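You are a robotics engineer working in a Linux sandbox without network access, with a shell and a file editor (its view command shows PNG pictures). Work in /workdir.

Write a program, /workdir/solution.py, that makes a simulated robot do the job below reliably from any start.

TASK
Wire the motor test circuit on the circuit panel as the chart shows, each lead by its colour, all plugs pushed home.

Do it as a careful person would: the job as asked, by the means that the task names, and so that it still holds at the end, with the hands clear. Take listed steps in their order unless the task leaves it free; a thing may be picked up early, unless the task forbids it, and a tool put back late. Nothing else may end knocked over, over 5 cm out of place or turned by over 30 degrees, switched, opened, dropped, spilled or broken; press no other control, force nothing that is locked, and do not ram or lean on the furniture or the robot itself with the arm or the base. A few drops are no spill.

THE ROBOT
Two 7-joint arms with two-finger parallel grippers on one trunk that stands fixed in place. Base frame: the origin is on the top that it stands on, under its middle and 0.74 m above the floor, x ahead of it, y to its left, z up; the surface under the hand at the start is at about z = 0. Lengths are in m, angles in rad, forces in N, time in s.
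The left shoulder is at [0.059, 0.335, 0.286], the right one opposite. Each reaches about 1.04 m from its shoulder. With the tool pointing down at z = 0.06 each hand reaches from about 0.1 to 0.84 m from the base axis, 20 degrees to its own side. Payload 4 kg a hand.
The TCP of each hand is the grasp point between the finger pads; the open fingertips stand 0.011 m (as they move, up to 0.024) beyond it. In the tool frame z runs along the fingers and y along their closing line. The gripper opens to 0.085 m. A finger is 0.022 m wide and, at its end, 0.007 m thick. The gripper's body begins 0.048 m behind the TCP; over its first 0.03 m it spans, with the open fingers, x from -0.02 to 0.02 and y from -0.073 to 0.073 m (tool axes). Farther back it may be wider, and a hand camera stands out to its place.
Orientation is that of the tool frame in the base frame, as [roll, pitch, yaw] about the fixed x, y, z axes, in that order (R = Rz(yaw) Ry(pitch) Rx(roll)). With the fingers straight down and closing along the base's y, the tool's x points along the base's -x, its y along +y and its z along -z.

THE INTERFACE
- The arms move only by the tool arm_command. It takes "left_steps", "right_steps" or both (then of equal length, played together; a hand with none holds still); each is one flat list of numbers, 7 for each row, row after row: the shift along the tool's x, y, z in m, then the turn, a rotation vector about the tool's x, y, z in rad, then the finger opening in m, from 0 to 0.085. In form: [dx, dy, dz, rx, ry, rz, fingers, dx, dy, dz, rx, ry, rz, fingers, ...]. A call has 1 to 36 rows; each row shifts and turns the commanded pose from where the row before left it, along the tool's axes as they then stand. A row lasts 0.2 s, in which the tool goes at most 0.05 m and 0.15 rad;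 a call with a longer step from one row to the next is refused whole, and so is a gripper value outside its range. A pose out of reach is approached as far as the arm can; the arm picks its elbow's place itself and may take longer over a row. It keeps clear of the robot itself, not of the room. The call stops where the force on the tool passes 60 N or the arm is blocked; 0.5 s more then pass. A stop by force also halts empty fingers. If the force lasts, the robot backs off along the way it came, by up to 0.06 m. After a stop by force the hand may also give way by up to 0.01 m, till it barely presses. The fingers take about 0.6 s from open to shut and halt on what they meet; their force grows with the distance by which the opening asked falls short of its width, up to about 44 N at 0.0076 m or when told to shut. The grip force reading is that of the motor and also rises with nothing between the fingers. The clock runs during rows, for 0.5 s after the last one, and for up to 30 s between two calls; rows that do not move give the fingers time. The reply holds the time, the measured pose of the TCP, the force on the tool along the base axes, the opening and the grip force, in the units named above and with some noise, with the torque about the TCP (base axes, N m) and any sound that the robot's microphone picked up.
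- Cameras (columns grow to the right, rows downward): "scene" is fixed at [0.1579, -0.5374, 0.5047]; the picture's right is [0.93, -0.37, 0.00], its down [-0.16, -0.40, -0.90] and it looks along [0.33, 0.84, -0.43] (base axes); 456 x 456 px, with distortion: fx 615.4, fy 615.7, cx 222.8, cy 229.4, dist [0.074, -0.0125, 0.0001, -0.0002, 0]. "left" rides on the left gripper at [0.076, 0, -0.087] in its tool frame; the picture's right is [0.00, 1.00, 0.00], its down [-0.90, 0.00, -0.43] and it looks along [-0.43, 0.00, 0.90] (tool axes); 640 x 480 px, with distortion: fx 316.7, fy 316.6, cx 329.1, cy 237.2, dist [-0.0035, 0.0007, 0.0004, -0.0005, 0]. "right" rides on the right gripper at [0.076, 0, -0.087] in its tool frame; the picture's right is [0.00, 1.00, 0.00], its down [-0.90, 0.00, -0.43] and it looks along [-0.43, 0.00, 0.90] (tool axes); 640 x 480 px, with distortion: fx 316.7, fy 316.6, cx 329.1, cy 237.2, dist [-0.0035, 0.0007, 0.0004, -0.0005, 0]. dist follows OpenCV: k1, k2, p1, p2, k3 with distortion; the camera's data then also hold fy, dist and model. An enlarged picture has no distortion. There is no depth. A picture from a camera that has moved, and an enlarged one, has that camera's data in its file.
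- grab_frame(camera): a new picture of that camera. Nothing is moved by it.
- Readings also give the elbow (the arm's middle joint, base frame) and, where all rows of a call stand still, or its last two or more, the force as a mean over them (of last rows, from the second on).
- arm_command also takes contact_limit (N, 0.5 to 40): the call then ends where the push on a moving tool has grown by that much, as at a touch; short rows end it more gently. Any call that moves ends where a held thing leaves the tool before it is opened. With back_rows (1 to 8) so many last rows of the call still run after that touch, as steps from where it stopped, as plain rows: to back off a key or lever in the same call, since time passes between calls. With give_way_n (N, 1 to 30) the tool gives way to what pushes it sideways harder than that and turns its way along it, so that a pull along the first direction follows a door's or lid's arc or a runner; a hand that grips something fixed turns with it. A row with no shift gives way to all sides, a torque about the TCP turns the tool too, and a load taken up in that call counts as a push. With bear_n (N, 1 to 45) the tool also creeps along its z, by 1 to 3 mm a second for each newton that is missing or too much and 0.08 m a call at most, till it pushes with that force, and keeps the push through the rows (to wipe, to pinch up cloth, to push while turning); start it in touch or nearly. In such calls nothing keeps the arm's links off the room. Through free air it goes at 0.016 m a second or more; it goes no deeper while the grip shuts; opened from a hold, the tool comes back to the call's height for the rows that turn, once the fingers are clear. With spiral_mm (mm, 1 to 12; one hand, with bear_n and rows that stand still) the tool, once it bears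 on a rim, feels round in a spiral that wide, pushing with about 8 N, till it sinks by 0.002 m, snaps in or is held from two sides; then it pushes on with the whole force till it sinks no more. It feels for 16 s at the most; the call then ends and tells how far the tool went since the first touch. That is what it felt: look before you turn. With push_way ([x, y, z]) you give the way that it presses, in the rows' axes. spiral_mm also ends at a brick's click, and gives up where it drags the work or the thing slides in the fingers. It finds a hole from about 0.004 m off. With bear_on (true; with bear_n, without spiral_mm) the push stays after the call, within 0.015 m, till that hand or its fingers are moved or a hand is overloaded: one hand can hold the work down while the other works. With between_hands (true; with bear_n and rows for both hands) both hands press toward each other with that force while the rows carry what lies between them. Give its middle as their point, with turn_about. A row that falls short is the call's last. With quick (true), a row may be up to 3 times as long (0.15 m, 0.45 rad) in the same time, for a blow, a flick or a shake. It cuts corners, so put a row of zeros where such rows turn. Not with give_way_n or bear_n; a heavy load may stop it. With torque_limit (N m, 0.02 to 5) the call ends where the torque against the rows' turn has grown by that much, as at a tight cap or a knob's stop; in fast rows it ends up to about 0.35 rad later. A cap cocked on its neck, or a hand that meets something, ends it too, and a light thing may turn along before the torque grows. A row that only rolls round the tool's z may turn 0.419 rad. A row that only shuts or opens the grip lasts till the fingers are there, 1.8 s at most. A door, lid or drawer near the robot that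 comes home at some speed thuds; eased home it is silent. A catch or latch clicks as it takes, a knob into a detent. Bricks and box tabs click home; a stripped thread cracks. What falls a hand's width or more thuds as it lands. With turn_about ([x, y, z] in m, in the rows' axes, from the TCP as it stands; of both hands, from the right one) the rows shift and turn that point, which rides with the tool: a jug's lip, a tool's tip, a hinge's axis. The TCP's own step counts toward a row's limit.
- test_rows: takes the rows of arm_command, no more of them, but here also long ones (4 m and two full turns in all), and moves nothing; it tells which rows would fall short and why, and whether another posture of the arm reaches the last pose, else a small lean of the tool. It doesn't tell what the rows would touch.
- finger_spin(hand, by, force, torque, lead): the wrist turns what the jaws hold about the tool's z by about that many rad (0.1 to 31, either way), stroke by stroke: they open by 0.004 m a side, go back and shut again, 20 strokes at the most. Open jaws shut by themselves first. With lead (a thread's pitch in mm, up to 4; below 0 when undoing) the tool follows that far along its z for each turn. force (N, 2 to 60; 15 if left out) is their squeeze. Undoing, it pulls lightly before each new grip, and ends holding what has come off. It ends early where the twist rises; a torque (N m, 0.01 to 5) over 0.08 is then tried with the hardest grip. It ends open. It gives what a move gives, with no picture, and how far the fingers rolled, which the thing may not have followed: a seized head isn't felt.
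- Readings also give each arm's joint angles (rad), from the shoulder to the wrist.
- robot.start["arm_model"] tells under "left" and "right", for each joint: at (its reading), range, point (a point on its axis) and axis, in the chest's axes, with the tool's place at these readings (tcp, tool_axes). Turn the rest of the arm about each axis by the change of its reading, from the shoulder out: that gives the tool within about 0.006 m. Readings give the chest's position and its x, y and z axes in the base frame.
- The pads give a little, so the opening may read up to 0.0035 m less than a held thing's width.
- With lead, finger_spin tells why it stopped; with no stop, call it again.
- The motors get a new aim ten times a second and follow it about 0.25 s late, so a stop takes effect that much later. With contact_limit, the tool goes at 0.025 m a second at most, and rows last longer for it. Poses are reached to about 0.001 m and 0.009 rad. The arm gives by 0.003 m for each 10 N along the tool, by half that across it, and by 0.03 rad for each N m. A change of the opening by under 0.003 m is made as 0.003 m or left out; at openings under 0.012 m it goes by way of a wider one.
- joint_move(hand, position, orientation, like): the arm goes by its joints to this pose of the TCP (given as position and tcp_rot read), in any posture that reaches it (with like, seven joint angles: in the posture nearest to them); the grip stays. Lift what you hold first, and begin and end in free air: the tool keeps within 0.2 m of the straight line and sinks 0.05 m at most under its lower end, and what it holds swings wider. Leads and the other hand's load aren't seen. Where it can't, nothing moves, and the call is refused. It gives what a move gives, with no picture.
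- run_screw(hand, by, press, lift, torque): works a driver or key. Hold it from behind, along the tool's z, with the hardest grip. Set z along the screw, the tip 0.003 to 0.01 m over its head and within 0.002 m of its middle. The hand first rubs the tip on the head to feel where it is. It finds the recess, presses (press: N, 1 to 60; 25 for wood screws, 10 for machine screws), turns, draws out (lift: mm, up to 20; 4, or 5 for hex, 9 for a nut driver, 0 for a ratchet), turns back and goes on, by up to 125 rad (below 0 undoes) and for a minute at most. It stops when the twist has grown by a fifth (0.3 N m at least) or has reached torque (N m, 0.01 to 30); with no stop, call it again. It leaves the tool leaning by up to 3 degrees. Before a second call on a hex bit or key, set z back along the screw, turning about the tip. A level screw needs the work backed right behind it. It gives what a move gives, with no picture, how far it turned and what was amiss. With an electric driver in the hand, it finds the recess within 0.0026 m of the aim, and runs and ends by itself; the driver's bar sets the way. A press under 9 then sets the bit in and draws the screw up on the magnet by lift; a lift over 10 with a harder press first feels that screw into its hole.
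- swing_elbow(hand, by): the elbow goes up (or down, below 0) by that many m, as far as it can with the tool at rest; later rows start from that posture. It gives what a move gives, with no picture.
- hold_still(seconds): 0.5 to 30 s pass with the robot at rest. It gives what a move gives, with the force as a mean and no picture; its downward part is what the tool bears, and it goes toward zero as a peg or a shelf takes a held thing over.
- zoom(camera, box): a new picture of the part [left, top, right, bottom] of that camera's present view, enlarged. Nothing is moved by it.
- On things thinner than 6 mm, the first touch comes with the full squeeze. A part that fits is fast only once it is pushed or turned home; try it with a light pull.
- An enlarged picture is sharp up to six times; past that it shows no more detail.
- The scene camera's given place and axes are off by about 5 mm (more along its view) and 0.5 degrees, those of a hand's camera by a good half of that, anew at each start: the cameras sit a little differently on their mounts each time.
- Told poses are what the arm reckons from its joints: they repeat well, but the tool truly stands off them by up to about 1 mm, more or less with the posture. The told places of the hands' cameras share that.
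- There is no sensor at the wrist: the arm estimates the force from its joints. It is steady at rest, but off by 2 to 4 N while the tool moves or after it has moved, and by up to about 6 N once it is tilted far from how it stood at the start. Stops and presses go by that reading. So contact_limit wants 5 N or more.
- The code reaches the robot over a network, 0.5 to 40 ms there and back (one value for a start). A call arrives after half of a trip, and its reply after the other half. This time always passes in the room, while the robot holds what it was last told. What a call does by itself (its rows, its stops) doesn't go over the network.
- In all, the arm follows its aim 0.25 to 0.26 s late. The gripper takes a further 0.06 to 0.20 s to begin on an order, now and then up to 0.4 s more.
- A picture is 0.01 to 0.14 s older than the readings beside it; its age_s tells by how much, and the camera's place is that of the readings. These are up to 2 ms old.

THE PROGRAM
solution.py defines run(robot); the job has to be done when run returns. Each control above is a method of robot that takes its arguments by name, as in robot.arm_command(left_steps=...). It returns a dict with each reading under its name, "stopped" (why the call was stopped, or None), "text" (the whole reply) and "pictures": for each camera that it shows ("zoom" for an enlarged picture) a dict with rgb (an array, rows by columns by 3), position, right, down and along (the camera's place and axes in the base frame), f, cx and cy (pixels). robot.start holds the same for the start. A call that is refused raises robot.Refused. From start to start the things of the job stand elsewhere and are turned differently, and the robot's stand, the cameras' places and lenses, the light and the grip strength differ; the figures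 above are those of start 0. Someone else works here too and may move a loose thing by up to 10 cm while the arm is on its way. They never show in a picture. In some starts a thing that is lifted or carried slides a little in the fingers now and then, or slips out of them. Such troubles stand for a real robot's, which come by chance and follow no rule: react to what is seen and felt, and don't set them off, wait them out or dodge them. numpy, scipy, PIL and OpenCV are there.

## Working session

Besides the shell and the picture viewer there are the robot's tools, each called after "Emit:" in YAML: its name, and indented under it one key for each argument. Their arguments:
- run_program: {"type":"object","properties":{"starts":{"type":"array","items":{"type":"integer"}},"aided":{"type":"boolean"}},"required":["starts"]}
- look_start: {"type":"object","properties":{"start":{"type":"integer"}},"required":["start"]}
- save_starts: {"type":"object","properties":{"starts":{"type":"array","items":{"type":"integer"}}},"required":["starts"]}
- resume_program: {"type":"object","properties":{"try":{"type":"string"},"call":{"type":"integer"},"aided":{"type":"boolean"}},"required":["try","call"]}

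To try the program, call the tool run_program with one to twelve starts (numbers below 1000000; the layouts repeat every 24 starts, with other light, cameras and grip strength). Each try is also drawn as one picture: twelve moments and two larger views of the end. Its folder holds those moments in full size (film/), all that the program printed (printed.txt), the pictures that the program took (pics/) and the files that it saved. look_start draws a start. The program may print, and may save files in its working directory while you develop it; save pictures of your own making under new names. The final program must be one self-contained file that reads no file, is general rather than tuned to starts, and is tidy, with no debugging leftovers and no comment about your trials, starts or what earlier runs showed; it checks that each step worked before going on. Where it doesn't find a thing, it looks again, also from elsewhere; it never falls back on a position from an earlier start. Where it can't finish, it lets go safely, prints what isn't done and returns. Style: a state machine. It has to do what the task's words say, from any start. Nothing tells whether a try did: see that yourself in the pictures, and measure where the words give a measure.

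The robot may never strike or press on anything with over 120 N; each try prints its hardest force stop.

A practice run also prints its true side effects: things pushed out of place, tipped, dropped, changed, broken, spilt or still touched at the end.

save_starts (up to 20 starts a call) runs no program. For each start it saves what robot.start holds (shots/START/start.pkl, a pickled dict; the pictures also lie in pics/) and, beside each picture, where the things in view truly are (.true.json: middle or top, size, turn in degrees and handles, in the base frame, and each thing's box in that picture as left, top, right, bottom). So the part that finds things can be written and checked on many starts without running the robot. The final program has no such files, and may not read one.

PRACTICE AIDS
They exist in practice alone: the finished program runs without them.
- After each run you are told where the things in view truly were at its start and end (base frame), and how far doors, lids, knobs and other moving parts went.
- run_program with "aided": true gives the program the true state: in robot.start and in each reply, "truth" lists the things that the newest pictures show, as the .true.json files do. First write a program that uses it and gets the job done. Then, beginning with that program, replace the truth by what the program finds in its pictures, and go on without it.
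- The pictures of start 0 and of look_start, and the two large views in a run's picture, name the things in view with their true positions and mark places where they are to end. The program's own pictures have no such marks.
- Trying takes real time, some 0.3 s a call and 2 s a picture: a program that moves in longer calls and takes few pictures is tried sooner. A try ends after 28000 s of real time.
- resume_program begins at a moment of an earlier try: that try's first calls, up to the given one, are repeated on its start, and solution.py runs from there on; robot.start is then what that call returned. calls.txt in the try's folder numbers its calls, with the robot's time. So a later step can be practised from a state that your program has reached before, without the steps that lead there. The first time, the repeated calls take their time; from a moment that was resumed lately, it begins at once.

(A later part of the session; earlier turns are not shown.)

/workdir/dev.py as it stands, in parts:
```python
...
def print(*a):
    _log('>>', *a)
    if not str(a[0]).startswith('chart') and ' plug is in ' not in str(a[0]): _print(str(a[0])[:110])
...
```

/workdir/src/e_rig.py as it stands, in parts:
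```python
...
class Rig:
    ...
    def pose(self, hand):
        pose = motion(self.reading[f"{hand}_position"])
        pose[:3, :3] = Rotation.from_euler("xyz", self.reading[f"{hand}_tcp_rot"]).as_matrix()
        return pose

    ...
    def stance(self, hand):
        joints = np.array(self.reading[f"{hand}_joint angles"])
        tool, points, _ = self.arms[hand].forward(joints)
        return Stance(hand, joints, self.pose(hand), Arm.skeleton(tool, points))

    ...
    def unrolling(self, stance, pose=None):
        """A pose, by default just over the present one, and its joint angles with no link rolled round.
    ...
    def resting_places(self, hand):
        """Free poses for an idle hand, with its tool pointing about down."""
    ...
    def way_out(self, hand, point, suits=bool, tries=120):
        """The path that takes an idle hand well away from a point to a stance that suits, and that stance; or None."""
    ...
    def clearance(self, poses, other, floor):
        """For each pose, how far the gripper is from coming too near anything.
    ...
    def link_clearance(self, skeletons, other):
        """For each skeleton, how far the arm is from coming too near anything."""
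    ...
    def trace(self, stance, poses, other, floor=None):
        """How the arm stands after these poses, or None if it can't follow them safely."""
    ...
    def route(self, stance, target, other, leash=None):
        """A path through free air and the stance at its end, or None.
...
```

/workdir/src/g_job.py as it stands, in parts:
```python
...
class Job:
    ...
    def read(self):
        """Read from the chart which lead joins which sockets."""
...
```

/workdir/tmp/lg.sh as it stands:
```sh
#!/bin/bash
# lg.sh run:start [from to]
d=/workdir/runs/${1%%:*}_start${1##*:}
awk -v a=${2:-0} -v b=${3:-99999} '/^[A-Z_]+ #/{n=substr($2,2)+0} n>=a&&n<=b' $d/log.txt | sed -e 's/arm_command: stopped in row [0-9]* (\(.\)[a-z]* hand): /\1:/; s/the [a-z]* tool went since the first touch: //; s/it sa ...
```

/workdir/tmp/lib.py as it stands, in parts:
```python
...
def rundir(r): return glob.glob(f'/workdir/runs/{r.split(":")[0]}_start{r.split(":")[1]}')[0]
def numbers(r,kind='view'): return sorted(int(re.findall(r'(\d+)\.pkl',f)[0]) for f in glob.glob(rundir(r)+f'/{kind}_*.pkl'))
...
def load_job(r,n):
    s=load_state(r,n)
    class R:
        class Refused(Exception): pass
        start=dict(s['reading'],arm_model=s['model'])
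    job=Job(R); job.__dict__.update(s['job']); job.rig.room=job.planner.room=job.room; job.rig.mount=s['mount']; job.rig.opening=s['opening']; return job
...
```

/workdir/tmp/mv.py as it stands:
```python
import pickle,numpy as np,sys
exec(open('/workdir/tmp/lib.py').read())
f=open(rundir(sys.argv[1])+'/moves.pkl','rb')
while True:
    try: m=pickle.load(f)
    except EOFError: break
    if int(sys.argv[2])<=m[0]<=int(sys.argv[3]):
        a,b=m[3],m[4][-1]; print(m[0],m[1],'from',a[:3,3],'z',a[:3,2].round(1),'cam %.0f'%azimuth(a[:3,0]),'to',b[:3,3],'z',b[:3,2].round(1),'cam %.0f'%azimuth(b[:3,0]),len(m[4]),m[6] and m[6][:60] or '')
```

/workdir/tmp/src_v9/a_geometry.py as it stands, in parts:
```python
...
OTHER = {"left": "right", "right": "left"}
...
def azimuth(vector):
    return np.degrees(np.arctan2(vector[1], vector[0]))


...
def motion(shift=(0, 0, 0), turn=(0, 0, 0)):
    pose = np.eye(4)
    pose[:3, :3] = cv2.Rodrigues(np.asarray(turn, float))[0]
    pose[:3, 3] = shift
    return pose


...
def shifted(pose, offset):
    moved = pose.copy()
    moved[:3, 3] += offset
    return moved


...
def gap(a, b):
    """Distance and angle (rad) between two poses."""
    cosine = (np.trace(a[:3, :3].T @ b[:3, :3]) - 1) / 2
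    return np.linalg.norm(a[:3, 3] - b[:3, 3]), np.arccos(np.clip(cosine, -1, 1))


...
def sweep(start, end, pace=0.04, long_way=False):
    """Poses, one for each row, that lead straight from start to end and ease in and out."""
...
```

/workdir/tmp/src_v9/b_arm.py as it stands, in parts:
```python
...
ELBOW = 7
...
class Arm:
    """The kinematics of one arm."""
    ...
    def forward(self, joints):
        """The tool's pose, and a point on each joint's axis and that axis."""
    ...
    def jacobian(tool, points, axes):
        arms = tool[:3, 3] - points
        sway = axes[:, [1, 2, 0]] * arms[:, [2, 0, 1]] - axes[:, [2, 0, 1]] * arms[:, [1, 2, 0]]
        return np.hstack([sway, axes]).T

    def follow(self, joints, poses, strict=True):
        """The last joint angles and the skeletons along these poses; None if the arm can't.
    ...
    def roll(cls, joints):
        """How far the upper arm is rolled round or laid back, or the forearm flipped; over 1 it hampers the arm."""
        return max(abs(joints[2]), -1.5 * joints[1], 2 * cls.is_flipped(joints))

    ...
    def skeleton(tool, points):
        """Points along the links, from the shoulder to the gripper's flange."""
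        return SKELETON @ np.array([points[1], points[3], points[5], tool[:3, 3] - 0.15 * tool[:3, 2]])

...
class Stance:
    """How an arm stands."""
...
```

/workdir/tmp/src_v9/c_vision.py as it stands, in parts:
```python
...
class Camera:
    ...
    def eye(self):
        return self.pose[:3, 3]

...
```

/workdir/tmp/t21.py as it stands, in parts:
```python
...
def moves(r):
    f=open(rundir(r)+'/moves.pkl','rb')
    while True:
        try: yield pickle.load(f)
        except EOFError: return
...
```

Emit:
resume_program:
  try: "runs/040_start180"
  call: 188
  aided: false

```text
start 180: the program ran to its end; ended at 385 s after 4 calls; force stops 0; side effects: cp blue b is still touched; cp blue lead is still touched; picture: runs/042_start180/film.png
truly, at the start (base frame, m): red patch lead middle [0.402, 0.628, 0.002]; red plug middle [0.299, 0.589, 0.006], turned -60.0 degrees; red plug middle [0.315, 0.559, 0.006], turned -60.0 degrees; yellow patch lead middle [0.374, 0.531, 0.002]; yellow plug middle [0.265, 0.513, 0.006], turned -72.0 degrees; yellow plug middle [0.275, 0.481, 0.006], turned -72.0 degrees; blue patch lead middle [0.391, 0.34, 0.002]; blue plug middle [0.29, 0.384, 0.006], turned -105.0 degrees; blue plug middle [0.281, 0.351, 0.006], turned -105.0 degrees; green patch lead middle [0.599, 0.312, 0.002]; green plug middle [0.49, 0.334, 0.006], turned -93.0 degrees; green plug middle [0.489, 0.3, 0.006], turned -93.0 degrees; wiring chart middle [0.598, 0.003, 0.133], turned -91.0 degrees; circuit panel middle [0.292, 0.161, 0.028], turned -71.0 degrees
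truly, at the end (base frame, m): red patch lead middle [0.402, 0.628, 0.002]; red plug middle [0.299, 0.589, 0.006], turned -60.0 degrees; red plug middle [0.315, 0.559, 0.006], turned -60.0 degrees; yellow patch lead middle [0.374, 0.531, 0.002]; yellow plug middle [0.265, 0.513, 0.006], turned -72.0 degrees; yellow plug middle [0.275, 0.481, 0.006], turned -72.0 degrees; blue patch lead middle [0.302, 0.234, 0.164]; blue plug middle [0.24, 0.125, 0.051], turned -101.0 degrees; blue plug middle [0.361, 0.322, 0.177], turned 4.0 degrees; green patch lead middle [0.599, 0.312, 0.002]; green plug middle [0.49, 0.334, 0.006], turned -93.0 degrees; green plug middle [0.489, 0.3, 0.006], turned -93.0 degrees; circuit panel middle [0.292, 0.161, 0.028], turned -71.0 degrees; wiring chart middle [0.598, 0.003, 0.133], turned -91.0 degrees
t: 385.4
left_position: [0.3604, 0.3391, 0.1903]
left_tcp_rot: [3.137, 0.262, 1.573]
left_force: [1.4, -1.6, 3.1]
left_mean force: [1.43, -1.62, 3.11]
left_wrist_torque: [0.2, 0.08, 0.09]
left_gripper_width: 0.0111
left_grasp_force: 33.8
left_joint angles: [-0.475, 0.195, -0.209, 2.112, -0.269, 0.922, -1.134]
left_elbow: [0.1291, 0.3721, 0.6988]
right_position: [0.3586, 0.2757, 0.2337]
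right_tcp_rot: [-3.14, -0.958, 1.578]
right_force: [-3.9, 0.6, -2.6]
right_mean force: [-3.96, 0.47, -1.82]
right_wrist_torque: [-0.6, 0.16, -0.52]
right_gripper_width: 0.0213
right_grasp_force: 0.1
right_joint angles: [0.949, 0.604, 0.129, 1.747, -1.644, 0.634, 2.077]
right_elbow: [0.204, -0.138, 0.6321]
right joints allow a turn about the tool's z of: [5.061, -0.873]
chest position: [-0.0, -0.0001, 0.2859]
chest axes: [[1.0, 0.0, 0.0], [0.0, 1.0, 0.0], [0.0, 0.0, 1.0]]
```

```bash
cd /workdir; W=330 tmp/lg.sh 040:172 | sed -n '5,200p' | cut -c1-330 | grep -v "^APPROACH.*m 0\.[4-9][0-9] err [^|]*$" | sed 's/unroll \([a-z]\)[a-z]* \[[^]]*\] \[[^]]*\]/U\1/g; s/ err \[[^]]*\]//g'
```

```text
WATCH#24 | blue METER - [0.243 0.115 0.006] az 174 el 0 m 0.47 ('right', 1, 0, -8, 0, 0.007) True | cpu 18
HAND_OVER#36 | meet (0, 20) | held a90 d0 m 0.46
INSERT#48 | held a24 d4 m 0.41 | held a21 d3 m 0.62 | p14.9 | p12.0 | sleeve None #67 | snap | home True n2 [-0.3 0. 0.5]
WATCH#73 | no view right | no view right | blue MOTOR + [0.19 0.092 0.006] az 74 el 0 m 0.34 ('left', 1, 0, 0, 0, 0.012) False | cpu 52
APPROACH#80 | [0.191 0.093 0.008] az 84 el -27 m 0.49 | cpu 10
LAY_DOWN#89
WATCH#94 | no view right | no view right | blue MOTOR + [0.36 0.122 0.006] az 57 el -16 m 0.47 ('left', 1, 0, 0, 0, 0.022) False | cpu 50
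LAY_DOWN#104
WATCH#109 | no view right | no view right | blue MOTOR + [0.3 0.151 0.005] az 62 el -12 m 0.52 ('left', 1, 0, 0, 0, 0.022) False | cpu 42
LAY_DOWN#119
WATCH#124 | no view right | no view right | blue MOTOR + [0.254 0.091 0.018] az 95 el -30 m 0.40 ('left', 1, 20, 0, 0, 0.022) False | cpu 37
APPROACH#128 | again 2 0.59 | again 2 0.54 | again 2 0.61 | [0.253 0.09 0.012] az 98 el -41 m 0.61 | cpu 13
LAY_DOWN#149
WATCH#154 | no view right | no view right | blue MOTOR + [0.265 0.15 0.005] az 87 el -12 m 0.48 ('left', 1, 0, 8, 0, 0.022) False | cpu 39
LAY_DOWN#164
WATCH#169 | no view right | no view right | blue MOTOR + [0.332 0.094 0.006] az 48 el 0 m 0.31 ('left', 1, 0, 0, 0, 0.022) False | cpu 43
LAY_DOWN#182
WATCH#187 | no view right | no view right | blue MOTOR + [0.391 0.091 0.006] az 57 el 0 m 0.32 ('left', 1, 0, 0, 0, 0.022) False | cpu 41
LAY_DOWN#200
WATCH#205 | no view right | no view right | blue MOTOR + [0.36 0.093 0.006] az 54 el 0 m 0.32 ('left', 1, 0, 0, 0, 0.022) False | cpu 41
LAY_DOWN#218
WATCH#223 | no view right | no view right | blue MOTOR + [0.301 0.12 0.006] az 60 el 0 m 0.30 ('left', 1, 0, 0, 0, 0.022) False | cpu 40
LAY_DOWN#236
WATCH#241 | no view right | no view right | blue MOTOR + [0.329 0.119 0.006] az 60 el 0 m 0.35 ('left', 1, 0, 0, 0, 0.022) False | cpu 33
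LAY_DOWN#254
WATCH#259 | no view right | no view right | blue MOTOR + [0.303 0.094 0.006] az 47 el 0 m 0.31 ('left', 1, 0, 0, 0, 0.022) False | cpu 28
LAY_DOWN#276
WATCH#281 | no view right | no view right | blue MOTOR + [0.238 0.122 0.007] az 70 el -20 m 0.45 ('left', 1, 0, 8, 0, 0.022) False | cpu 34
LAY_DOWN#291
WATCH#296 | no view right | no view right | blue MOTOR + [0.269 0.12 0.006] az 59 el 0 m 0.29 ('left', 1, 0, 0, 0, 0.022) False | cpu 34
LAY_DOWN#309
WATCH#314 | no view right | no view right | blue MOTOR + [0.345 0.095 0.006] az -126 el 0 m 0.31 ('left', -1, 0, 0, 0, 0.022) False | cpu 25
APPROACH#318 | again 2 0.38 | [0.345 0.096 0.006] az -127 el 0 m 0.38
LAY_DOWN#327
WATCH#331 | no view right | no view right | blue MOTOR + [0.267 0.101 0.006] az 36 el 0 m 0.34 ('left', 1, 0, 0, 0, 0.012) False | cpu 19
LAY_DOWN#347
WATCH#352 | no view right | no view right | blue MOTOR + [0.36 0.101 0.006] az 23 el 0 m 0.52 ('left', 1, 0, 0, 0, 0.012) False | cpu 25
LAY_DOWN#362
WATCH#367 | no view right | no view right | blue MOTOR + [0.361 0.103 0.006] az 24 el 0 m 0.52 ('left', 1, 0, 0, 0, 0.034) False | cpu 25
LAY_DOWN#377
WATCH#382 | no view right | no view right | blue MOTOR + [0.361 0.104 0.006] az 26 el 0 m 0.52 ('left', 1, 0, -8, 0, 0.022) False | cpu 26
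LAY_DOWN#394
WATCH#399 | no view right | no view right | no view right | no view right | no view right | no view right | blue MOTOR + [0.384 0.102 0.006] az -22 el 0 m 0.52 ('left', 1, 0, 0, 0, 0.022) False | cpu 47
APPROACH#422 | again 3 None | again 2 0.73 |>> approach: no grip was found for the plug
WATCH#431 | Ur | cpu 11
UNPLUG#472 | #480 arm_command: ['heard: pop']
LAY_DOWN#483
WATCH#489 | yellow SWITCH 1 [0.419 0.232 0.006] az -165 el 0 m 0.63 ('left', 1, 0, 0, 0, 0.007) True
HAND_OVER#504 | meet (0, 20) | held a90 d0 m 0.75
INSERT#515 | held a20 d0 m 0.75 | p12.3 | sleeve None #525 | snap | home True n2 [ 0.3 -0.1 0.9]
WATCH#531 | yellow METER + [0.397 0.18 0.005] az 80 el -14 m 0.58 ('left', 1, 10, 0, 0, 0.007) True
HAND_OVER#543 | meet (0, 20) | held a80 d0 m 0.63
INSERT#553 | wind 100 | held a20 d0 m 0.72 | p16.6 | p16.9 | p12.1 | sleeve None #569 | snap | home True n3 [-0.3 -0.1 0.7]
WATCH#578 | panel? [274.5 -94. ] -101.1 | blue METER - [0.361 0.232 0.006] az 108 el -9 m 0.49 ('left', 1, 0, 0, 0, 0.007) True
HAND_OVER#594 | meet (0, 20) | held a79 d1 m 0.57
INSERT#604 | held a17 d2 m 0.68 | held a17 d0 m 0.65 | p12.4 | sleeve None #618 | snap | home True n2 [-0.2 0.1 1.8]
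WATCH#624 | cpu 29
UNPLUG#665 | #673 arm_command: ['heard: pop']
LAY_DOWN#676
WATCH#684 | blue METER - [0.368 0.178 0.006] az 156 el 0 m 0.47 ('right', -1, 0, 0, 0, 0.007) True
HAND_OVER#700 |>> hand_over: the hands cannot meet
LAY_DOWN#703
WATCH#708 | blue METER - [0.332 0.119 0.006] az 147 el 0 m 0.49 ('left', 1, 0, 0, 0, 0.007) True
HAND_OVER#721 | meet (0, 20) | held a88 d2 m 0.64
INSERT#732 | held a21 d1 m 0.58 | p12.3 | sleeve None #742 | snap | home True n2 [0.2 0. 1.9]
WATCH#748 | blue MOTOR + [0.273 0.125 0.006] az 111 el 0 m 0.49 ('left', 1, 0, 0, 0, 0.007) True
HAND_OVER#760 | meet (0, 20) | held a86 d4 m 0.56
INSERT#770 | wind 81 | held a19 d1 m 0.53 | p15.3 | p16.4 | p12.1 | sleeve None #786 | snap | home True n2 [-1.1 0.3 0.2]
WATCH#792 | red BATTERY + [0.322 0.329 0.006] az -147 el 0 m 0.67 ('left', 1, 0, -8, 0, 0.007) True
HAND_OVER#805 | meet (0, 20) | held a93 d3 m 0.69
INSERT#815 | held a21 d1 m 0.68 | p12.8 | sleeve None #825 | snap | home True n2 [0.7 0.2 0.9]
WATCH#831 | red SWITCH 2 [0.246 0.17 0.006] az 116 el 0 m 0.59 ('left', 1, 10, 0, 0, 0.007) True
HAND_OVER#843 | meet (0, 20) | held a77 d3 m 0.56
INSERT#853 | wind 0 | held not seen | wind 0 | held a18 d4 m 0.58 | wind 28 | held a19 d1 m 0.64 | p12.4 | sleeve None #872 | snap | home True n2 [-0.2 0.4 1.3]
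WATCH#878 | Ur | green BATTERY - [0.422 0.099 0.006] az 158 el 0 m 0.52 ('left', 1, 0, 0, 0, 0.007) True
HAND_OVER#896 | meet (0, 20) | held a89 d1 m 0.33
INSERT#907 | held a24 d4 m 0.49 | p12.9 | sleeve None #918 | snap | home True n2 [ 0.5 -0.1 0.8]
WATCH#924 | green MOTOR - [0.42 0.104 0.006] az 40 el 0 m 0.51 ('left', 1, 0, 0, 0, 0.007) True
HAND_OVER#939 | meet (0, 20) | held a74 d6 m 0.42
INSERT#949 |>> insert: the green plug did not go into MOTOR -
RECOVER#950 | panel? [273. -93.7] -101.3
LAY_DOWN#953
WATCH#959 | green MOTOR - [0.303 0.178 0.005] az 96 el -8 m 0.52 ('left', 1, 10, 0, 0, 0.007) True
HAND_OVER#971 | meet (0, 20) | held a75 d5 m 0.54
INSERT#981 | wind 135 | held a13 d2 m 0.58 | p12.4 | sleeve None #991 | snap | home True n2 [-0. 0.1 1.4]
WATCH#997 | green MOTOR - [0.303 0.176 0.006] az 96 el 0 m 0.51 ('left', 1, 10, 0, 0, 0.007) True
INSPECT#997 | stands yellow 1.5 | stands yellow 2.0 | stands blue 2.0 | stands blue 4.0 | stands red -1.0 | stands red 2.0 | stands green 1.0 | stands green 1.0
WATCH#1008 | green MOTOR - [0.303 0.176 0.006] az 96 el 0 m 0.51 ('left', 1, 10, 0, 0, 0.007) True |>> done: all plugs are home
```

```bash
cd /workdir; export OMP_NUM_THREADS=1 OPENBLAS_NUM_THREADS=1; python tmp/mv.py 040:172 48 80; python tmp/mv.py 040:172 420 440; cat > tmp/t94.py <<'P'
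exec(open('/workdir/tmp/lib.py').read())
r='040:172'
for n in (73,94,241,431):
    j=load_job(r,n); rig=j.rig; st=rig.stance('right'); o=rig.stance('left')
    print(n,st.pose[:3,3],st.pose[:3,2].round(2),'cam %.0f'%azimuth(st.pose[:3,0]),st.joints.round(2),st.skeleton[ELBOW],'roll %.2f'%Arm.roll(st.joints),rig.clearance([st.pose],o,0.11),rig.link_clearance(st.skeleton[None],o),rig.caution)
    print(rig.arms['right'].low.round(2),rig.arms['right'].high.round(2))
    t=time.time(); print(' way out',bool(rig.way_out('right',j.room.panel[:3,3])),time.time()-t, len(rig.resting_places('right')), 'unrolling',rig.unrolling(st) is not None)
P
python tmp/t94.py; grep -n "unroll right" runs/040_start172/log.txt | head -3
```

```text
48 right from [0.365 0.144 0.184] z [-0.2  0.6 -0.8] cam -69 to [0.381 0.102 0.238] z [-0.2  0.6 -0.8] cam -69 5 
49 left from [0.352 0.18  0.2  ] z [ 0.2 -0.5 -0.9] cam -70 to [0.216 0.073 0.218] z [-0.  -0.4 -0.9] cam 13 24 
50 left from [0.217 0.071 0.219] z [-0.  -0.4 -0.9] cam 13 to [ 0.213 -0.091  0.15 ] z [-0.2 -0.3 -0.9] cam 64 13 
52 right from [0.381 0.101 0.238] z [-0.2  0.6 -0.8] cam -69 to [0.405 0.044 0.244] z [-0.5  0.5 -0.7] cam -123 8 
53 right from [0.404 0.044 0.245] z [-0.5  0.5 -0.7] cam -124 to [ 0.322 -0.132  0.151] z [-0.7  0.4 -0.6] cam -155 8 
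56 left from [ 0.213 -0.09   0.148] z [-0.2 -0.3 -0.9] cam 64 to [ 0.201 -0.099  0.149] z [ 0.4  0.  -0.9] cam -176 35 
58 right from [ 0.322 -0.132  0.15 ] z [-0.7  0.4 -0.6] cam -154 to [ 0.31  -0.221  0.147] z [-0.4  0.8 -0.4] cam -174 7 
61 left from [ 0.202 -0.1    0.15 ] z [ 0.4  0.  -0.9] cam -175 to [ 0.202 -0.099  0.095] z [ 0.4  0.  -0.9] cam -176 5 
63 left from [ 0.202 -0.099  0.095] z [ 0.4  0.  -0.9] cam -176 to [ 0.202 -0.099  0.086] z [ 0.4  0.  -0.9] cam -176 6 stopped in row 6 (left hand): the force on the tool changed 
65 left from [ 0.201 -0.1    0.095] z [ 0.4  0.  -0.9] cam -176 to [ 0.201 -0.099  0.086] z [ 0.4  0.  -0.9] cam -176 6 
72 left from [ 0.202 -0.098  0.075] z [ 0.4  0.  -0.9] cam -176 to [ 0.154 -0.101  0.16 ] z [ 0.4  0.  -0.9] cam -176 8 
77 left from [ 0.154 -0.101  0.23 ] z [ 0.4  0.  -0.9] cam -176 to [0.361 0.134 0.352] z [-0.   0.2 -1. ] cam 91 39 
423 left from [ 0.179 -0.146  0.389] z [ 0.2 -0.1 -1. ] cam 2 to [0.344 0.068 0.194] z [ 0. -0. -1.] cam -18 9 
424 left from [0.344 0.07  0.195] z [ 0. -0. -1.] cam -18 to [0.374 0.106 0.096] z [-0. -0. -1.] cam -22 6 
429 left from [0.374 0.106 0.095] z [-0.  0. -1.] cam -22 to [0.374 0.106 0.16 ] z [-0.  0. -1.] cam -22 5 
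435 left from [0.33  0.166 0.227] z [ 0.1 -0.1 -1. ] cam -14 to [0.252 0.274 0.348] z [ 0.2 -0.1 -1. ] cam 2 5 
437 right from [ 0.262 -0.463  0.157] z [ 0.   0.9 -0.4] cam 96 to [0.33  0.035 0.22 ] z [ 0.   0.6 -0.8] cam 88 51 
73 [ 0.31  -0.22   0.147] [-0.45  0.78 -0.44] cam -174 [ 0.2   0.95  0.79  2.01 -0.85  1.79 -2.18] [ 0.399 -0.268  0.528] roll 0.79 [0.008] [0.032] 0.02
[-3.05 -2.2  -3.05  0.03 -3.05 -2.04 -3.05] [3.05 2.2  3.05 2.53 3.05 2.04 3.05]
 way out False 1.8252243995666504 554 unrolling False
94 [ 0.31  -0.22   0.147] [-0.45  0.78 -0.44] cam -174 [ 0.13  0.9   0.68  2.01 -0.83  1.72 -2.24] [ 0.391 -0.293  0.544] roll 0.68 [0.008] [0.016] 0.02
[-3.05 -2.2  -3.05  0.03 -3.05 -2.04 -3.05] [3.05 2.2  3.05 2.53 3.05 2.04 3.05]
 way out False 1.848914623260498 569 unrolling False
241 [ 0.31  -0.22   0.147] [-0.45  0.78 -0.44] cam -174 [ 0.13  0.9   0.68  2.   -0.83  1.72 -2.24] [ 0.39  -0.293  0.544] roll 0.68 [0.008] [0.016] 0.02
[-3.05 -2.2  -3.05  0.03 -3.05 -2.04 -3.05] [3.05 2.2  3.05 2.53 3.05 2.04 3.05]
 way out False 1.7062649726867676 573 unrolling False
431 [ 0.262 -0.463  0.157] [ 0.03  0.89 -0.45] cam 96 [-0.56  1.02  0.92  1.87 -0.66  1.9  -2.72] [ 0.361 -0.53   0.503] roll 0.92 [0.026] [0.057] 0.02
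[-3.05 -2.2  -3.05  0.03 -3.05 -2.04 -3.05] [3.05 2.2  3.05 2.53 3.05 2.04 3.05]
 way out False 2.20300555229187 573 unrolling False
288:   unroll right [-1.3  0.6 -1.1  2.2 -0.4  1.   2.1] [-1.   0.3 -0.5  2.2 -0.6  1.3  2.4]
510:   unroll right [ 1.2  0.2  1.2  2.1 -0.6  1.1 -1. ] [ 0.4  0.   0.2  2.  -0.4  1.2 -1.2]
```

```bash
cd /workdir; export OMP_NUM_THREADS=1 OPENBLAS_NUM_THREADS=1; grep -c "no view" runs/0{34,38,40}_*/log.txt | awk -F: '$2>1'; cat > tmp/t95.py <<'P'
exec(open('/workdir/tmp/lib.py').read())
def loosen(self, stance, other):
    def ease(each):
        return (min(self.link_clearance(each.skeleton[None], other)[0], 0.06)
                + min(self.clearance([each.pose], other, 0.11)[0], 0.04) - 0.03 * each.pose[2, 2])
    path=[]
    for _ in range(8):
        pose=stance.pose; options=[]
        for way in np.vstack([np.eye(3), -np.eye(3)]):
            turned = motion(turn=0.25*way) @ pose; turned[:3,3]=pose[:3,3]
            for target in (shifted(pose, 0.04*way), turned):
                steps=sweep(pose,target,0.025)
                if (f:=self.arms[stance.hand].follow(stance.joints,steps)):
                    end=Stance(stance.hand,f[0],target,f[1][-1])
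                    options.append((ease(end),steps,end))
        best=max(options,key=lambda o:o[0])
        if best[0]<ease(stance)+0.002: break
        path+=best[1]; stance=best[2]
        print('   ',stance.pose[:3,3],stance.pose[:3,2].round(2),stance.skeleton[ELBOW],'%.3f'%best[0],self.link_clearance(stance.skeleton[None], other),self.clearance([stance.pose], other, 0.11))
    return path,stance
for r,n in (('040:172',73),('040:172',94),('040:172',431),('038:159',4),('032:34',6)):
    j=load_job(r,n); rig=j.rig; st=rig.stance('right'); o=rig.stance('left')
    print(r,n); t=time.time(); path,end=loosen(rig,st,o); print(len(path),path and bool(rig.trace(st,path,o)),time.time()-t)
    old=rig.stance; rig.stance=lambda h: end if h=='right' else old(h)
    print(' way out',bool(rig.way_out('right',j.room.panel[:3,3])))
P
python tmp/t95.py
```

```text
runs/034_start134/log.txt:2
runs/038_start148/log.txt:10
runs/038_start165/log.txt:2
runs/040_start172/log.txt:42
runs/040_start178/log.txt:2
runs/040_start179/log.txt:3
runs/040_start183/log.txt:2
040:172 73
0 [] 0.025292396545410156
 way out False
040:172 94
    [ 0.31  -0.26   0.147] [-0.45  0.78 -0.44] [ 0.398 -0.32   0.537] 0.044 [0.023] [0.008]
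    [ 0.31  -0.3    0.147] [-0.45  0.78 -0.44] [ 0.403 -0.348  0.529] 0.051 [0.03] [0.008]
    [ 0.31  -0.34   0.147] [-0.45  0.78 -0.44] [ 0.407 -0.377  0.52 ] 0.061 [0.04] [0.008]
    [ 0.31  -0.38   0.147] [-0.45  0.78 -0.44] [ 0.408 -0.405  0.51 ] 0.071 [0.05] [0.008]
    [ 0.31  -0.42   0.147] [-0.45  0.78 -0.44] [ 0.408 -0.434  0.498] 0.081 [0.062] [0.008]
    [ 0.31  -0.42   0.187] [-0.45  0.78 -0.44] [ 0.393 -0.425  0.525] 0.088 [0.035] [0.048]
    [ 0.31  -0.42   0.187] [-0.63  0.64 -0.44] [ 0.402 -0.397  0.522] 0.091 [0.038] [0.048]
22 True 0.17252087593078613
 way out False
040:172 431
    [ 0.302 -0.463  0.157] [ 0.03  0.89 -0.45] [ 0.374 -0.513  0.498] 0.099 [0.062] [0.026]
3 True 0.041487693786621094
 way out False
038:159 4
    [0.37  0.068 0.309] [ 0.25  0.   -0.97] [ 0.257 -0.242  0.647] 0.094 [0.025] [0.159]
    [0.37  0.068 0.309] [ 0.48  0.   -0.88] [ 0.219 -0.235  0.664] 0.126 [0.077] [0.173]
6 True 0.0681447982788086
 way out True
032:34 6
    [ 0.458 -0.043  0.256] [ 0.25  0.   -0.97] [ 0.161 -0.229  0.682] 0.061 [-0.008] [0.081]
    [ 0.458 -0.043  0.256] [ 0.48  0.   -0.88] [ 0.122 -0.236  0.691] 0.106 [0.039] [0.079]
    [ 0.418 -0.043  0.256] [ 0.48  0.   -0.88] [ 0.104 -0.251  0.697] 0.126 [0.06] [0.114]
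9 True 0.08517861366271973
 way out True
```

```bash
cd /workdir; export OMP_NUM_THREADS=1 OPENBLAS_NUM_THREADS=1; cat > tmp/t96.py <<'P'
exec(open('/workdir/tmp/lib.py').read())
import collections
for r,n in (('040:172',94),('040:172',431)):
    j=load_job(r,n); rig=j.rig; st=rig.stance('right'); o=rig.stance('left'); arm=rig.arms['right']; point=j.room.panel[:3,3]
    P=sorted(rig.resting_places('right'), key=lambda pose: gap(st.pose, pose) @ np.array([0.2, 0.03]) - min(np.linalg.norm((pose[:3, 3] - point) * (1, 1, 0.4)), 0.45))
    ok=[i for i,p in enumerate(P) if rig.route(st,p,o)]; print(r,n,len(P),ok[:20],len(ok))
    for i in ok[:5]: print('   ',P[i][:3,3],P[i][:3,2].round(2),'%.0f'%azimuth(P[i][:3,0]), rig.route(st,P[i],o)[1].joints.round(1))
    why=collections.Counter()
    for p in P[:120]:
        poses=sweep(st.pose,p); f=arm.follow(st.joints,poses)
        if not f: why['follow' if not arm.follow(st.joints,poses,strict=False) else 'strict']+=1; continue
        lc=rig.link_clearance(f[1],o); why['end' if lc[-1]<0 else 'mid' if lc.min()<0 else 'hand']+=1
    print(why)
    print([ (i,bool(rig.unrolling(st,p))) for i,p in enumerate(sorted(P,key=lambda pose: gap(st.pose, pose) @ np.array([1, 0.1]))) if rig.unrolling(st,p)][:10])
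P
python tmp/t96.py; W=330 tmp/lg.sh 038:148 | grep "no view" | cut -c1-300
```

```text
040:172 94 569 [] 0
Counter({'end': 55, 'follow': 51, 'mid': 14})
[]
040:172 431 573 [] 0
Counter({'follow': 76, 'end': 31, 'mid': 13})
[]
INSERT#158 | no view right | no view right | held not seen | no view right | no view right | held not seen | no view right | no view right | held not seen | no view right | no view right | held not seen | no view right | no view right | held not seen | cpu 16 |>> insert: the yellow plug did not go i
```

```bash
cd /workdir; export OMP_NUM_THREADS=1 OPENBLAS_NUM_THREADS=1; python tmp/mv.py 038:148 150 190; cat > tmp/t97.py <<'P'
exec(open('/workdir/tmp/lib.py').read())
def wriggle(self, hand, seed=0):
    stance, other = self.stance(hand), self.stance(OTHER[hand])
    rng, places = np.random.default_rng(seed), self.resting_places(hand)
    tree = [([], stance)]
    for it in range(300):
        path, start = tree[rng.integers(len(tree))]
        target = motion(turn=rng.normal(0, 0.35, 3)) @ start.pose
        target[:3, 3] = start.pose[:3, 3] + rng.normal(0, 0.07, 3)
        steps = sweep(start.pose, target)
        if target[2, 2] < -0.2 and (end := self.trace(start, steps, other, 0.1)):
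            tree.append((path + steps, end))
            for pose in places[rng.integers(len(places), size=6)]:
                if found := self.route(end, pose, other):
                    return it, len(tree), len(path+steps), len(found[0]), found[1].joints.round(1)
for r,n in (('040:172',73),('040:172',94),('040:172',431),('038:148',numbers('038:148','state')[numbers('038:148','state').index(158)+1])):
    j=load_job(r,n); rig=j.rig; st=rig.stance('right'); print(r,n,st.pose[:3,3],st.pose[:3,2].round(2),st.joints.round(2),bool(rig.way_out('right',j.room.panel[:3,3])))
    for seed in range(4):
        t=time.time(); print('  ',wriggle(rig,'right',seed),'%.1f'%(time.time()-t))
P
python tmp/t97.py
```

```text
151 left from [0.2   0.132 0.42 ] z [-0.3 -0.  -1. ] cam 90 to [0.377 0.184 0.248] z [-0.1 -0.5 -0.9] cam -67 42 
155 left from [0.364 0.186 0.21 ] z [-0.1 -0.5 -0.8] cam -67 to [0.362 0.184 0.198] z [-0.1 -0.5 -0.8] cam -67 5 
158 right from [0.348 0.147 0.179] z [ 0.6  0.5 -0.6] cam -90 to [0.305 0.112 0.221] z [ 0.6  0.5 -0.6] cam -90 5 
159 left from [0.362 0.183 0.198] z [-0.1 -0.5 -0.8] cam -67 to [ 0.317 -0.082  0.149] z [-0.3 -0.  -0.9] cam 4 22 
163 left from [ 0.318 -0.081  0.149] z [-0.3 -0.  -0.9] cam 4 to [ 0.308 -0.09   0.149] z [-0.   0.3 -0.9] cam -86 15 
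181 left from [ 0.309 -0.09   0.149] z [-0.   0.3 -0.9] cam -86 to [0.392 0.175 0.16 ] z [-0.6  0.3 -0.8] cam 150 20 
182 left from [0.392 0.174 0.161] z [-0.6  0.3 -0.8] cam 150 to [0.352 0.198 0.035] z [-0.6  0.3 -0.8] cam 150 33 
184 left from [0.351 0.198 0.035] z [-0.6  0.3 -0.7] cam 149 to [0.384 0.179 0.16 ] z [-0.6  0.3 -0.7] cam 149 10 
189 left from [0.384 0.179 0.251] z [-0.6  0.3 -0.8] cam 149 to [0.361 0.133 0.352] z [-0.   0.2 -1. ] cam 91 44 
190 right from [0.305 0.112 0.221] z [ 0.6  0.5 -0.6] cam -90 to [ 0.327 -0.002  0.287] z [ 0.   0.6 -0.8] cam 88 30 
040:172 73 [ 0.31  -0.22   0.147] [-0.45  0.78 -0.44] [ 0.2   0.95  0.79  2.01 -0.85  1.79 -2.18] False
   (216, 29, 33, 36, array([ 0.6,  0.1,  0.4,  2.1, -0.1,  1.2, -0.1])) 2.9
   None 1.8
   (232, 9, 17, 30, array([ 0.8,  0.1,  0.7,  2.1, -0.1,  1. , -0.1])) 0.8
   None 2.2
040:172 94 [ 0.31  -0.22   0.147] [-0.45  0.78 -0.44] [ 0.13  0.9   0.68  2.01 -0.83  1.72 -2.24] False
   None 2.0
   None 0.9
   None 2.4
   None 2.9
040:172 431 [ 0.262 -0.463  0.157] [ 0.03  0.89 -0.45] [-0.56  1.02  0.92  1.87 -0.66  1.9  -2.72] False
   (25, 3, 8, 22, array([-0.4,  0.1,  0.4,  2.1, -0. ,  1. , -0.8])) 0.2
   (2, 3, 5, 42, array([-0.5, -0. , -0. ,  2.2,  0.1,  1.2,  0.4])) 0.2
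   (60, 9, 18, 11, array([-0.3,  0.3,  0.4,  1.9,  0.1,  1.2, -2.5])) 0.9
   (2, 2, 6, 42, array([-0.1, -0.1, -0.1,  2.3, -0. ,  1. ,  0. ])) 0.2
038:148 178 [0.305 0.112 0.221] [ 0.62  0.51 -0.6 ] [ 1.45  0.34  0.09  2.31 -1.09 -0.58 -1.97] False
   None 1.0
   None 1.4
   None 1.2
   None 1.4
```

```bash
cd /workdir; export OMP_NUM_THREADS=1 OPENBLAS_NUM_THREADS=1; cat > tmp/t98.py <<'P'
exec(open('/workdir/tmp/lib.py').read())
r='040:172'; f=open(rundir(r)+'/moves.pkl','rb'); trail=[]
while True:
    m=pickle.load(f)
    if m[0]>72: break
    if m[1]=='right' and m[0]>=48: trail+=[m[3]]+list(m[4][:-1])
for n in (73,94):
    j=load_job(r,n); rig=j.rig; st=rig.stance('right'); o=rig.stance('left'); back=trail[::-1]; P=rig.resting_places('right')
    f=rig.arms['right'].follow(st.joints,back); print((1000*rig.link_clearance(f[1],o)).round(),(1000*rig.clearance(back,o,0.11)).round())
    for c in range(3,len(back)+1,3):
        end=rig.trace(st,back[:c],o,0.11)
        print(n,c,back[c-1][:3,3],end and sum(bool(rig.route(end,p,o)) for p in P[::15]))
P
python tmp/t98.py
```

```text
[ 25.  14.   7.   2.  -0.   1.   3.  -4. -10. -13. -14. -15. -14. -13. -10.  -8.  -5.  -4.  -4.   0.   5.   8.  13.  16.  22.  24.  27.  27.] [  8.   8.   8.   9.   9.   9.   9.  25.  43.  60.  67.  70.  76.  80.  82.  83.  87.  89.  92.  97. 104. 107. 103.  95.  82.  69.  55.  49.]
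73 3 [ 0.315 -0.184  0.148] 0
73 6 [ 0.321 -0.139  0.15 ] None
73 9 [ 0.354 -0.079  0.184] None
73 12 [ 0.393 -0.003  0.227] None
73 15 [0.404 0.044 0.245] None
73 18 [0.417 0.09  0.262] None
73 21 [0.402 0.107 0.254] None
73 24 [0.379 0.107 0.231] None
73 27 [0.367 0.139 0.191] None
[ 10.  -1.  -8. -13. -14. -13. -11. -17. -22. -24. -25. -25. -25. -24. -21. -19. -16. -13. -13.  -9.  -4.   1.   6.   3. -14. -31. -46. -50.] [  8.   8.   8.   9.   9.   9.   9.  25.  43.  35.  13.  -1. -13. -21. -24. -26. -24. -25. -24. -32. -30. -37. -34. -34. -33. -35. -30. -30.]
94 3 [ 0.315 -0.184  0.148] None
94 6 [ 0.321 -0.139  0.15 ] None
94 9 [ 0.354 -0.079  0.184] None
94 12 [ 0.393 -0.003  0.227] None
94 15 [0.404 0.044 0.245] None
94 18 [0.417 0.09  0.262] None
94 21 [0.402 0.107 0.254] None
94 24 [0.379 0.107 0.231] None
94 27 [0.367 0.139 0.191] None
```

```bash
cd /workdir; export OMP_NUM_THREADS=1 OPENBLAS_NUM_THREADS=1; cat > tmp/t99.py <<'P'
exec(open('/workdir/tmp/lib.py').read())
def swing(self, joints, sign):
    rest, out = self.forward(joints)[0], []
    for _ in range(40):
        tool, points, axes = self.forward(joints)
        idle = np.linalg.svd(self.jacobian(tool, points, axes))[2][-1]
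        rise = np.cross(axes[:3], points[3] - points[:3])[:, 2] @ idle[:3]
        if abs(rise) < 0.012 or not (followed := self.follow(joints + 0.08 * sign*np.sign(rise) * idle, [rest])): break
        joints = followed[0]
        if (joints < self.low + 0.1).any() or (joints > self.high - 0.1).any(): break
        out.append((joints,followed[1][0]))
    return out
for r,n in (('040:172',73),('040:172',94),('040:172',431)):
    j=load_job(r,n); rig=j.rig; st=rig.stance('right'); o=rig.stance('left'); P=rig.resting_places('right')
    for sign in (1,-1):
      for q,sk in swing(rig.arms['right'],st.joints,sign)[1:16:3]:
        s=Stance('right',q,st.pose,sk)
        print(n,sign,q.round(1),sk[ELBOW],rig.link_clearance(sk[None],o),sum(bool(rig.route(s,p,o)) for p in P[::10]))
    for c in (0.012,0.005):
        rig.caution=c; print('caution',c,sum(bool(rig.route(st,p,o)) for p in P[::10]))
P
python tmp/t99.py
```

```text
73 1 [ 0.1  0.9  0.7  2.  -0.8  1.7 -2.2] [ 0.391 -0.291  0.543] [0.017] 0
73 1 [ 0.   0.9  0.5  2.  -0.8  1.6 -2.3] [ 0.38  -0.326  0.56 ] [0.] 0
73 1 [-0.1  0.8  0.4  2.  -0.8  1.5 -2.4] [ 0.368 -0.36   0.571] [-0.011] 0
73 1 [-0.2  0.8  0.2  2.  -0.7  1.5 -2.5] [ 0.357 -0.394  0.577] [-0.017] 0
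73 -1 [ 0.3  1.   0.9  2.  -0.9  1.9 -2.1] [ 0.406 -0.246  0.511] [0.034] 0
caution 0.012 0
caution 0.005 0
94 1 [ 0.1  0.9  0.6  2.  -0.8  1.7 -2.3] [ 0.383 -0.316  0.555] [0.005] 0
94 1 [-0.   0.8  0.4  2.  -0.8  1.6 -2.4] [ 0.372 -0.35   0.568] [-0.008] 0
94 1 [-0.2  0.8  0.2  2.  -0.7  1.5 -2.5] [ 0.36  -0.384  0.576] [-0.016] 0
94 -1 [ 0.2  0.9  0.8  2.  -0.8  1.8 -2.2] [ 0.398 -0.27   0.529] [0.031] 0
94 -1 [ 0.3  1.   0.9  2.  -0.9  1.9 -2.1] [ 0.409 -0.237  0.502] [0.035] 0
caution 0.012 0
caution 0.005 0
431 1 [-0.6  1.   0.8  1.9 -0.6  1.8 -2.8] [ 0.34  -0.539  0.52 ] [0.04] 0
431 1 [-0.7  0.9  0.7  1.9 -0.6  1.8 -2.9] [ 0.309 -0.553  0.542] [0.02] 2
caution 0.012 0
caution 0.005 2
```

```bash
cd /workdir; export OMP_NUM_THREADS=1 OPENBLAS_NUM_THREADS=1; cat > tmp/t100.py <<'P'
exec(open('/workdir/tmp/lib.py').read())
def strain(stance):
    return np.abs(stance.joints - (0, 0.2, 0, 2, 0, 1.1, 0)) @ np.array([0, 2, 1, 0.3, 0.4, 0.6, 0])
def wriggle(self, hand):
    stance, other = self.stance(hand), self.stance(OTHER[hand])
    queue, seen, order = [(strain(stance), 0, [], stance)], set(), itertools.count(1)
    best=queue[0]
    for it in range(120):
        if not queue: break
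        _, _, path, start = node = heapq.heappop(queue)
        best=min(best,node)
        if strain(start) < 1: break
        for way in np.vstack([np.eye(3), -np.eye(3)]):
            turned = motion(turn=0.3*way) @ start.pose; turned[:3,3]=start.pose[:3,3]
            for target in (shifted(start.pose, 0.05*way), turned):
                key=tuple(np.round(np.r_[target[:3,3]/0.04,target[:3,2]/0.25,target[:3,0]/0.5]))
                steps=sweep(start.pose,target,0.03)
                if key not in seen and (end:=self.trace(start,steps,other,0.1)):
                    seen.add(key); heapq.heappush(queue,(strain(end)+0.01*len(path+steps),next(order),path+steps,end))
    return it,best
for r,n in (('040:172',73),('040:172',94),('040:172',431),('038:148',178),('038:159',4),('032:34',6),('031:71',4)):
    j=load_job(r,n); rig=j.rig; st=rig.stance('right'); o=rig.stance('left'); t=time.time()
    it,(s,_,path,end)=wriggle(rig,'right'); t=time.time()-t; P=rig.resting_places('right')
    print(r,n,it,'%.2f -> %.2f'%(strain(st),strain(end)),len(path),end.pose[:3,3],end.pose[:3,2].round(1),end.joints.round(1),'%.1fs'%t,sum(bool(rig.route(end,p,o)) for p in P[::10]),rig.link_clearance(end.skeleton[None],o))
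P
python tmp/t100.py
```

```text
040:172 73 33 3.04 -> 0.84 86 [ 0.21  -0.27   0.247] [-0.2 -0.6 -0.8] [ 1.3  0.2  0.5  2.1  0.2  1.5 -2. ] 0.8s 12 [0.035]
040:172 94 119 2.79 -> 2.55 11 [ 0.21  -0.22   0.147] [-0.7  0.6 -0.4] [ 0.2  0.9  0.7  2.2 -0.6  1.6 -2.1] 2.6s 0 [0.001]
040:172 431 17 3.34 -> 0.90 50 [ 0.212 -0.413  0.207] [-0.4  0.2 -0.9] [ 0.1  0.2  0.7  2.1 -0.1  1.3 -2.4] 0.4s 11 [0.04]
038:148 178 44 1.90 -> 0.98 39 [0.105 0.112 0.171] [ 0.   0.5 -0.9] [ 1.6  0.3  0.1  2.2 -0.3  0.2 -2.5] 1.0s 2 [0.011]
038:159 4 41 2.71 -> 0.93 54 [ 0.27  -0.082  0.259] [-0.1  0.1 -1. ] [-0.   0.2 -0.9  1.9 -0.   1.1  1.3] 0.9s 26 [0.039]
032:34 6 0 0.92 -> 0.92 0 [ 0.458 -0.043  0.256] [-0.  0. -1.] [ 0.7  0.5  0.1  1.4 -0.   1.3  2.6] 0.0s 5 [-0.027]
031:71 4 0 0.73 -> 0.73 0 [0.376 0.016 0.282] [ 0.  0. -1.] [ 0.8  0.4 -0.   1.4  0.   1.3  2.3] 0.0s 11 [-0.035]
```

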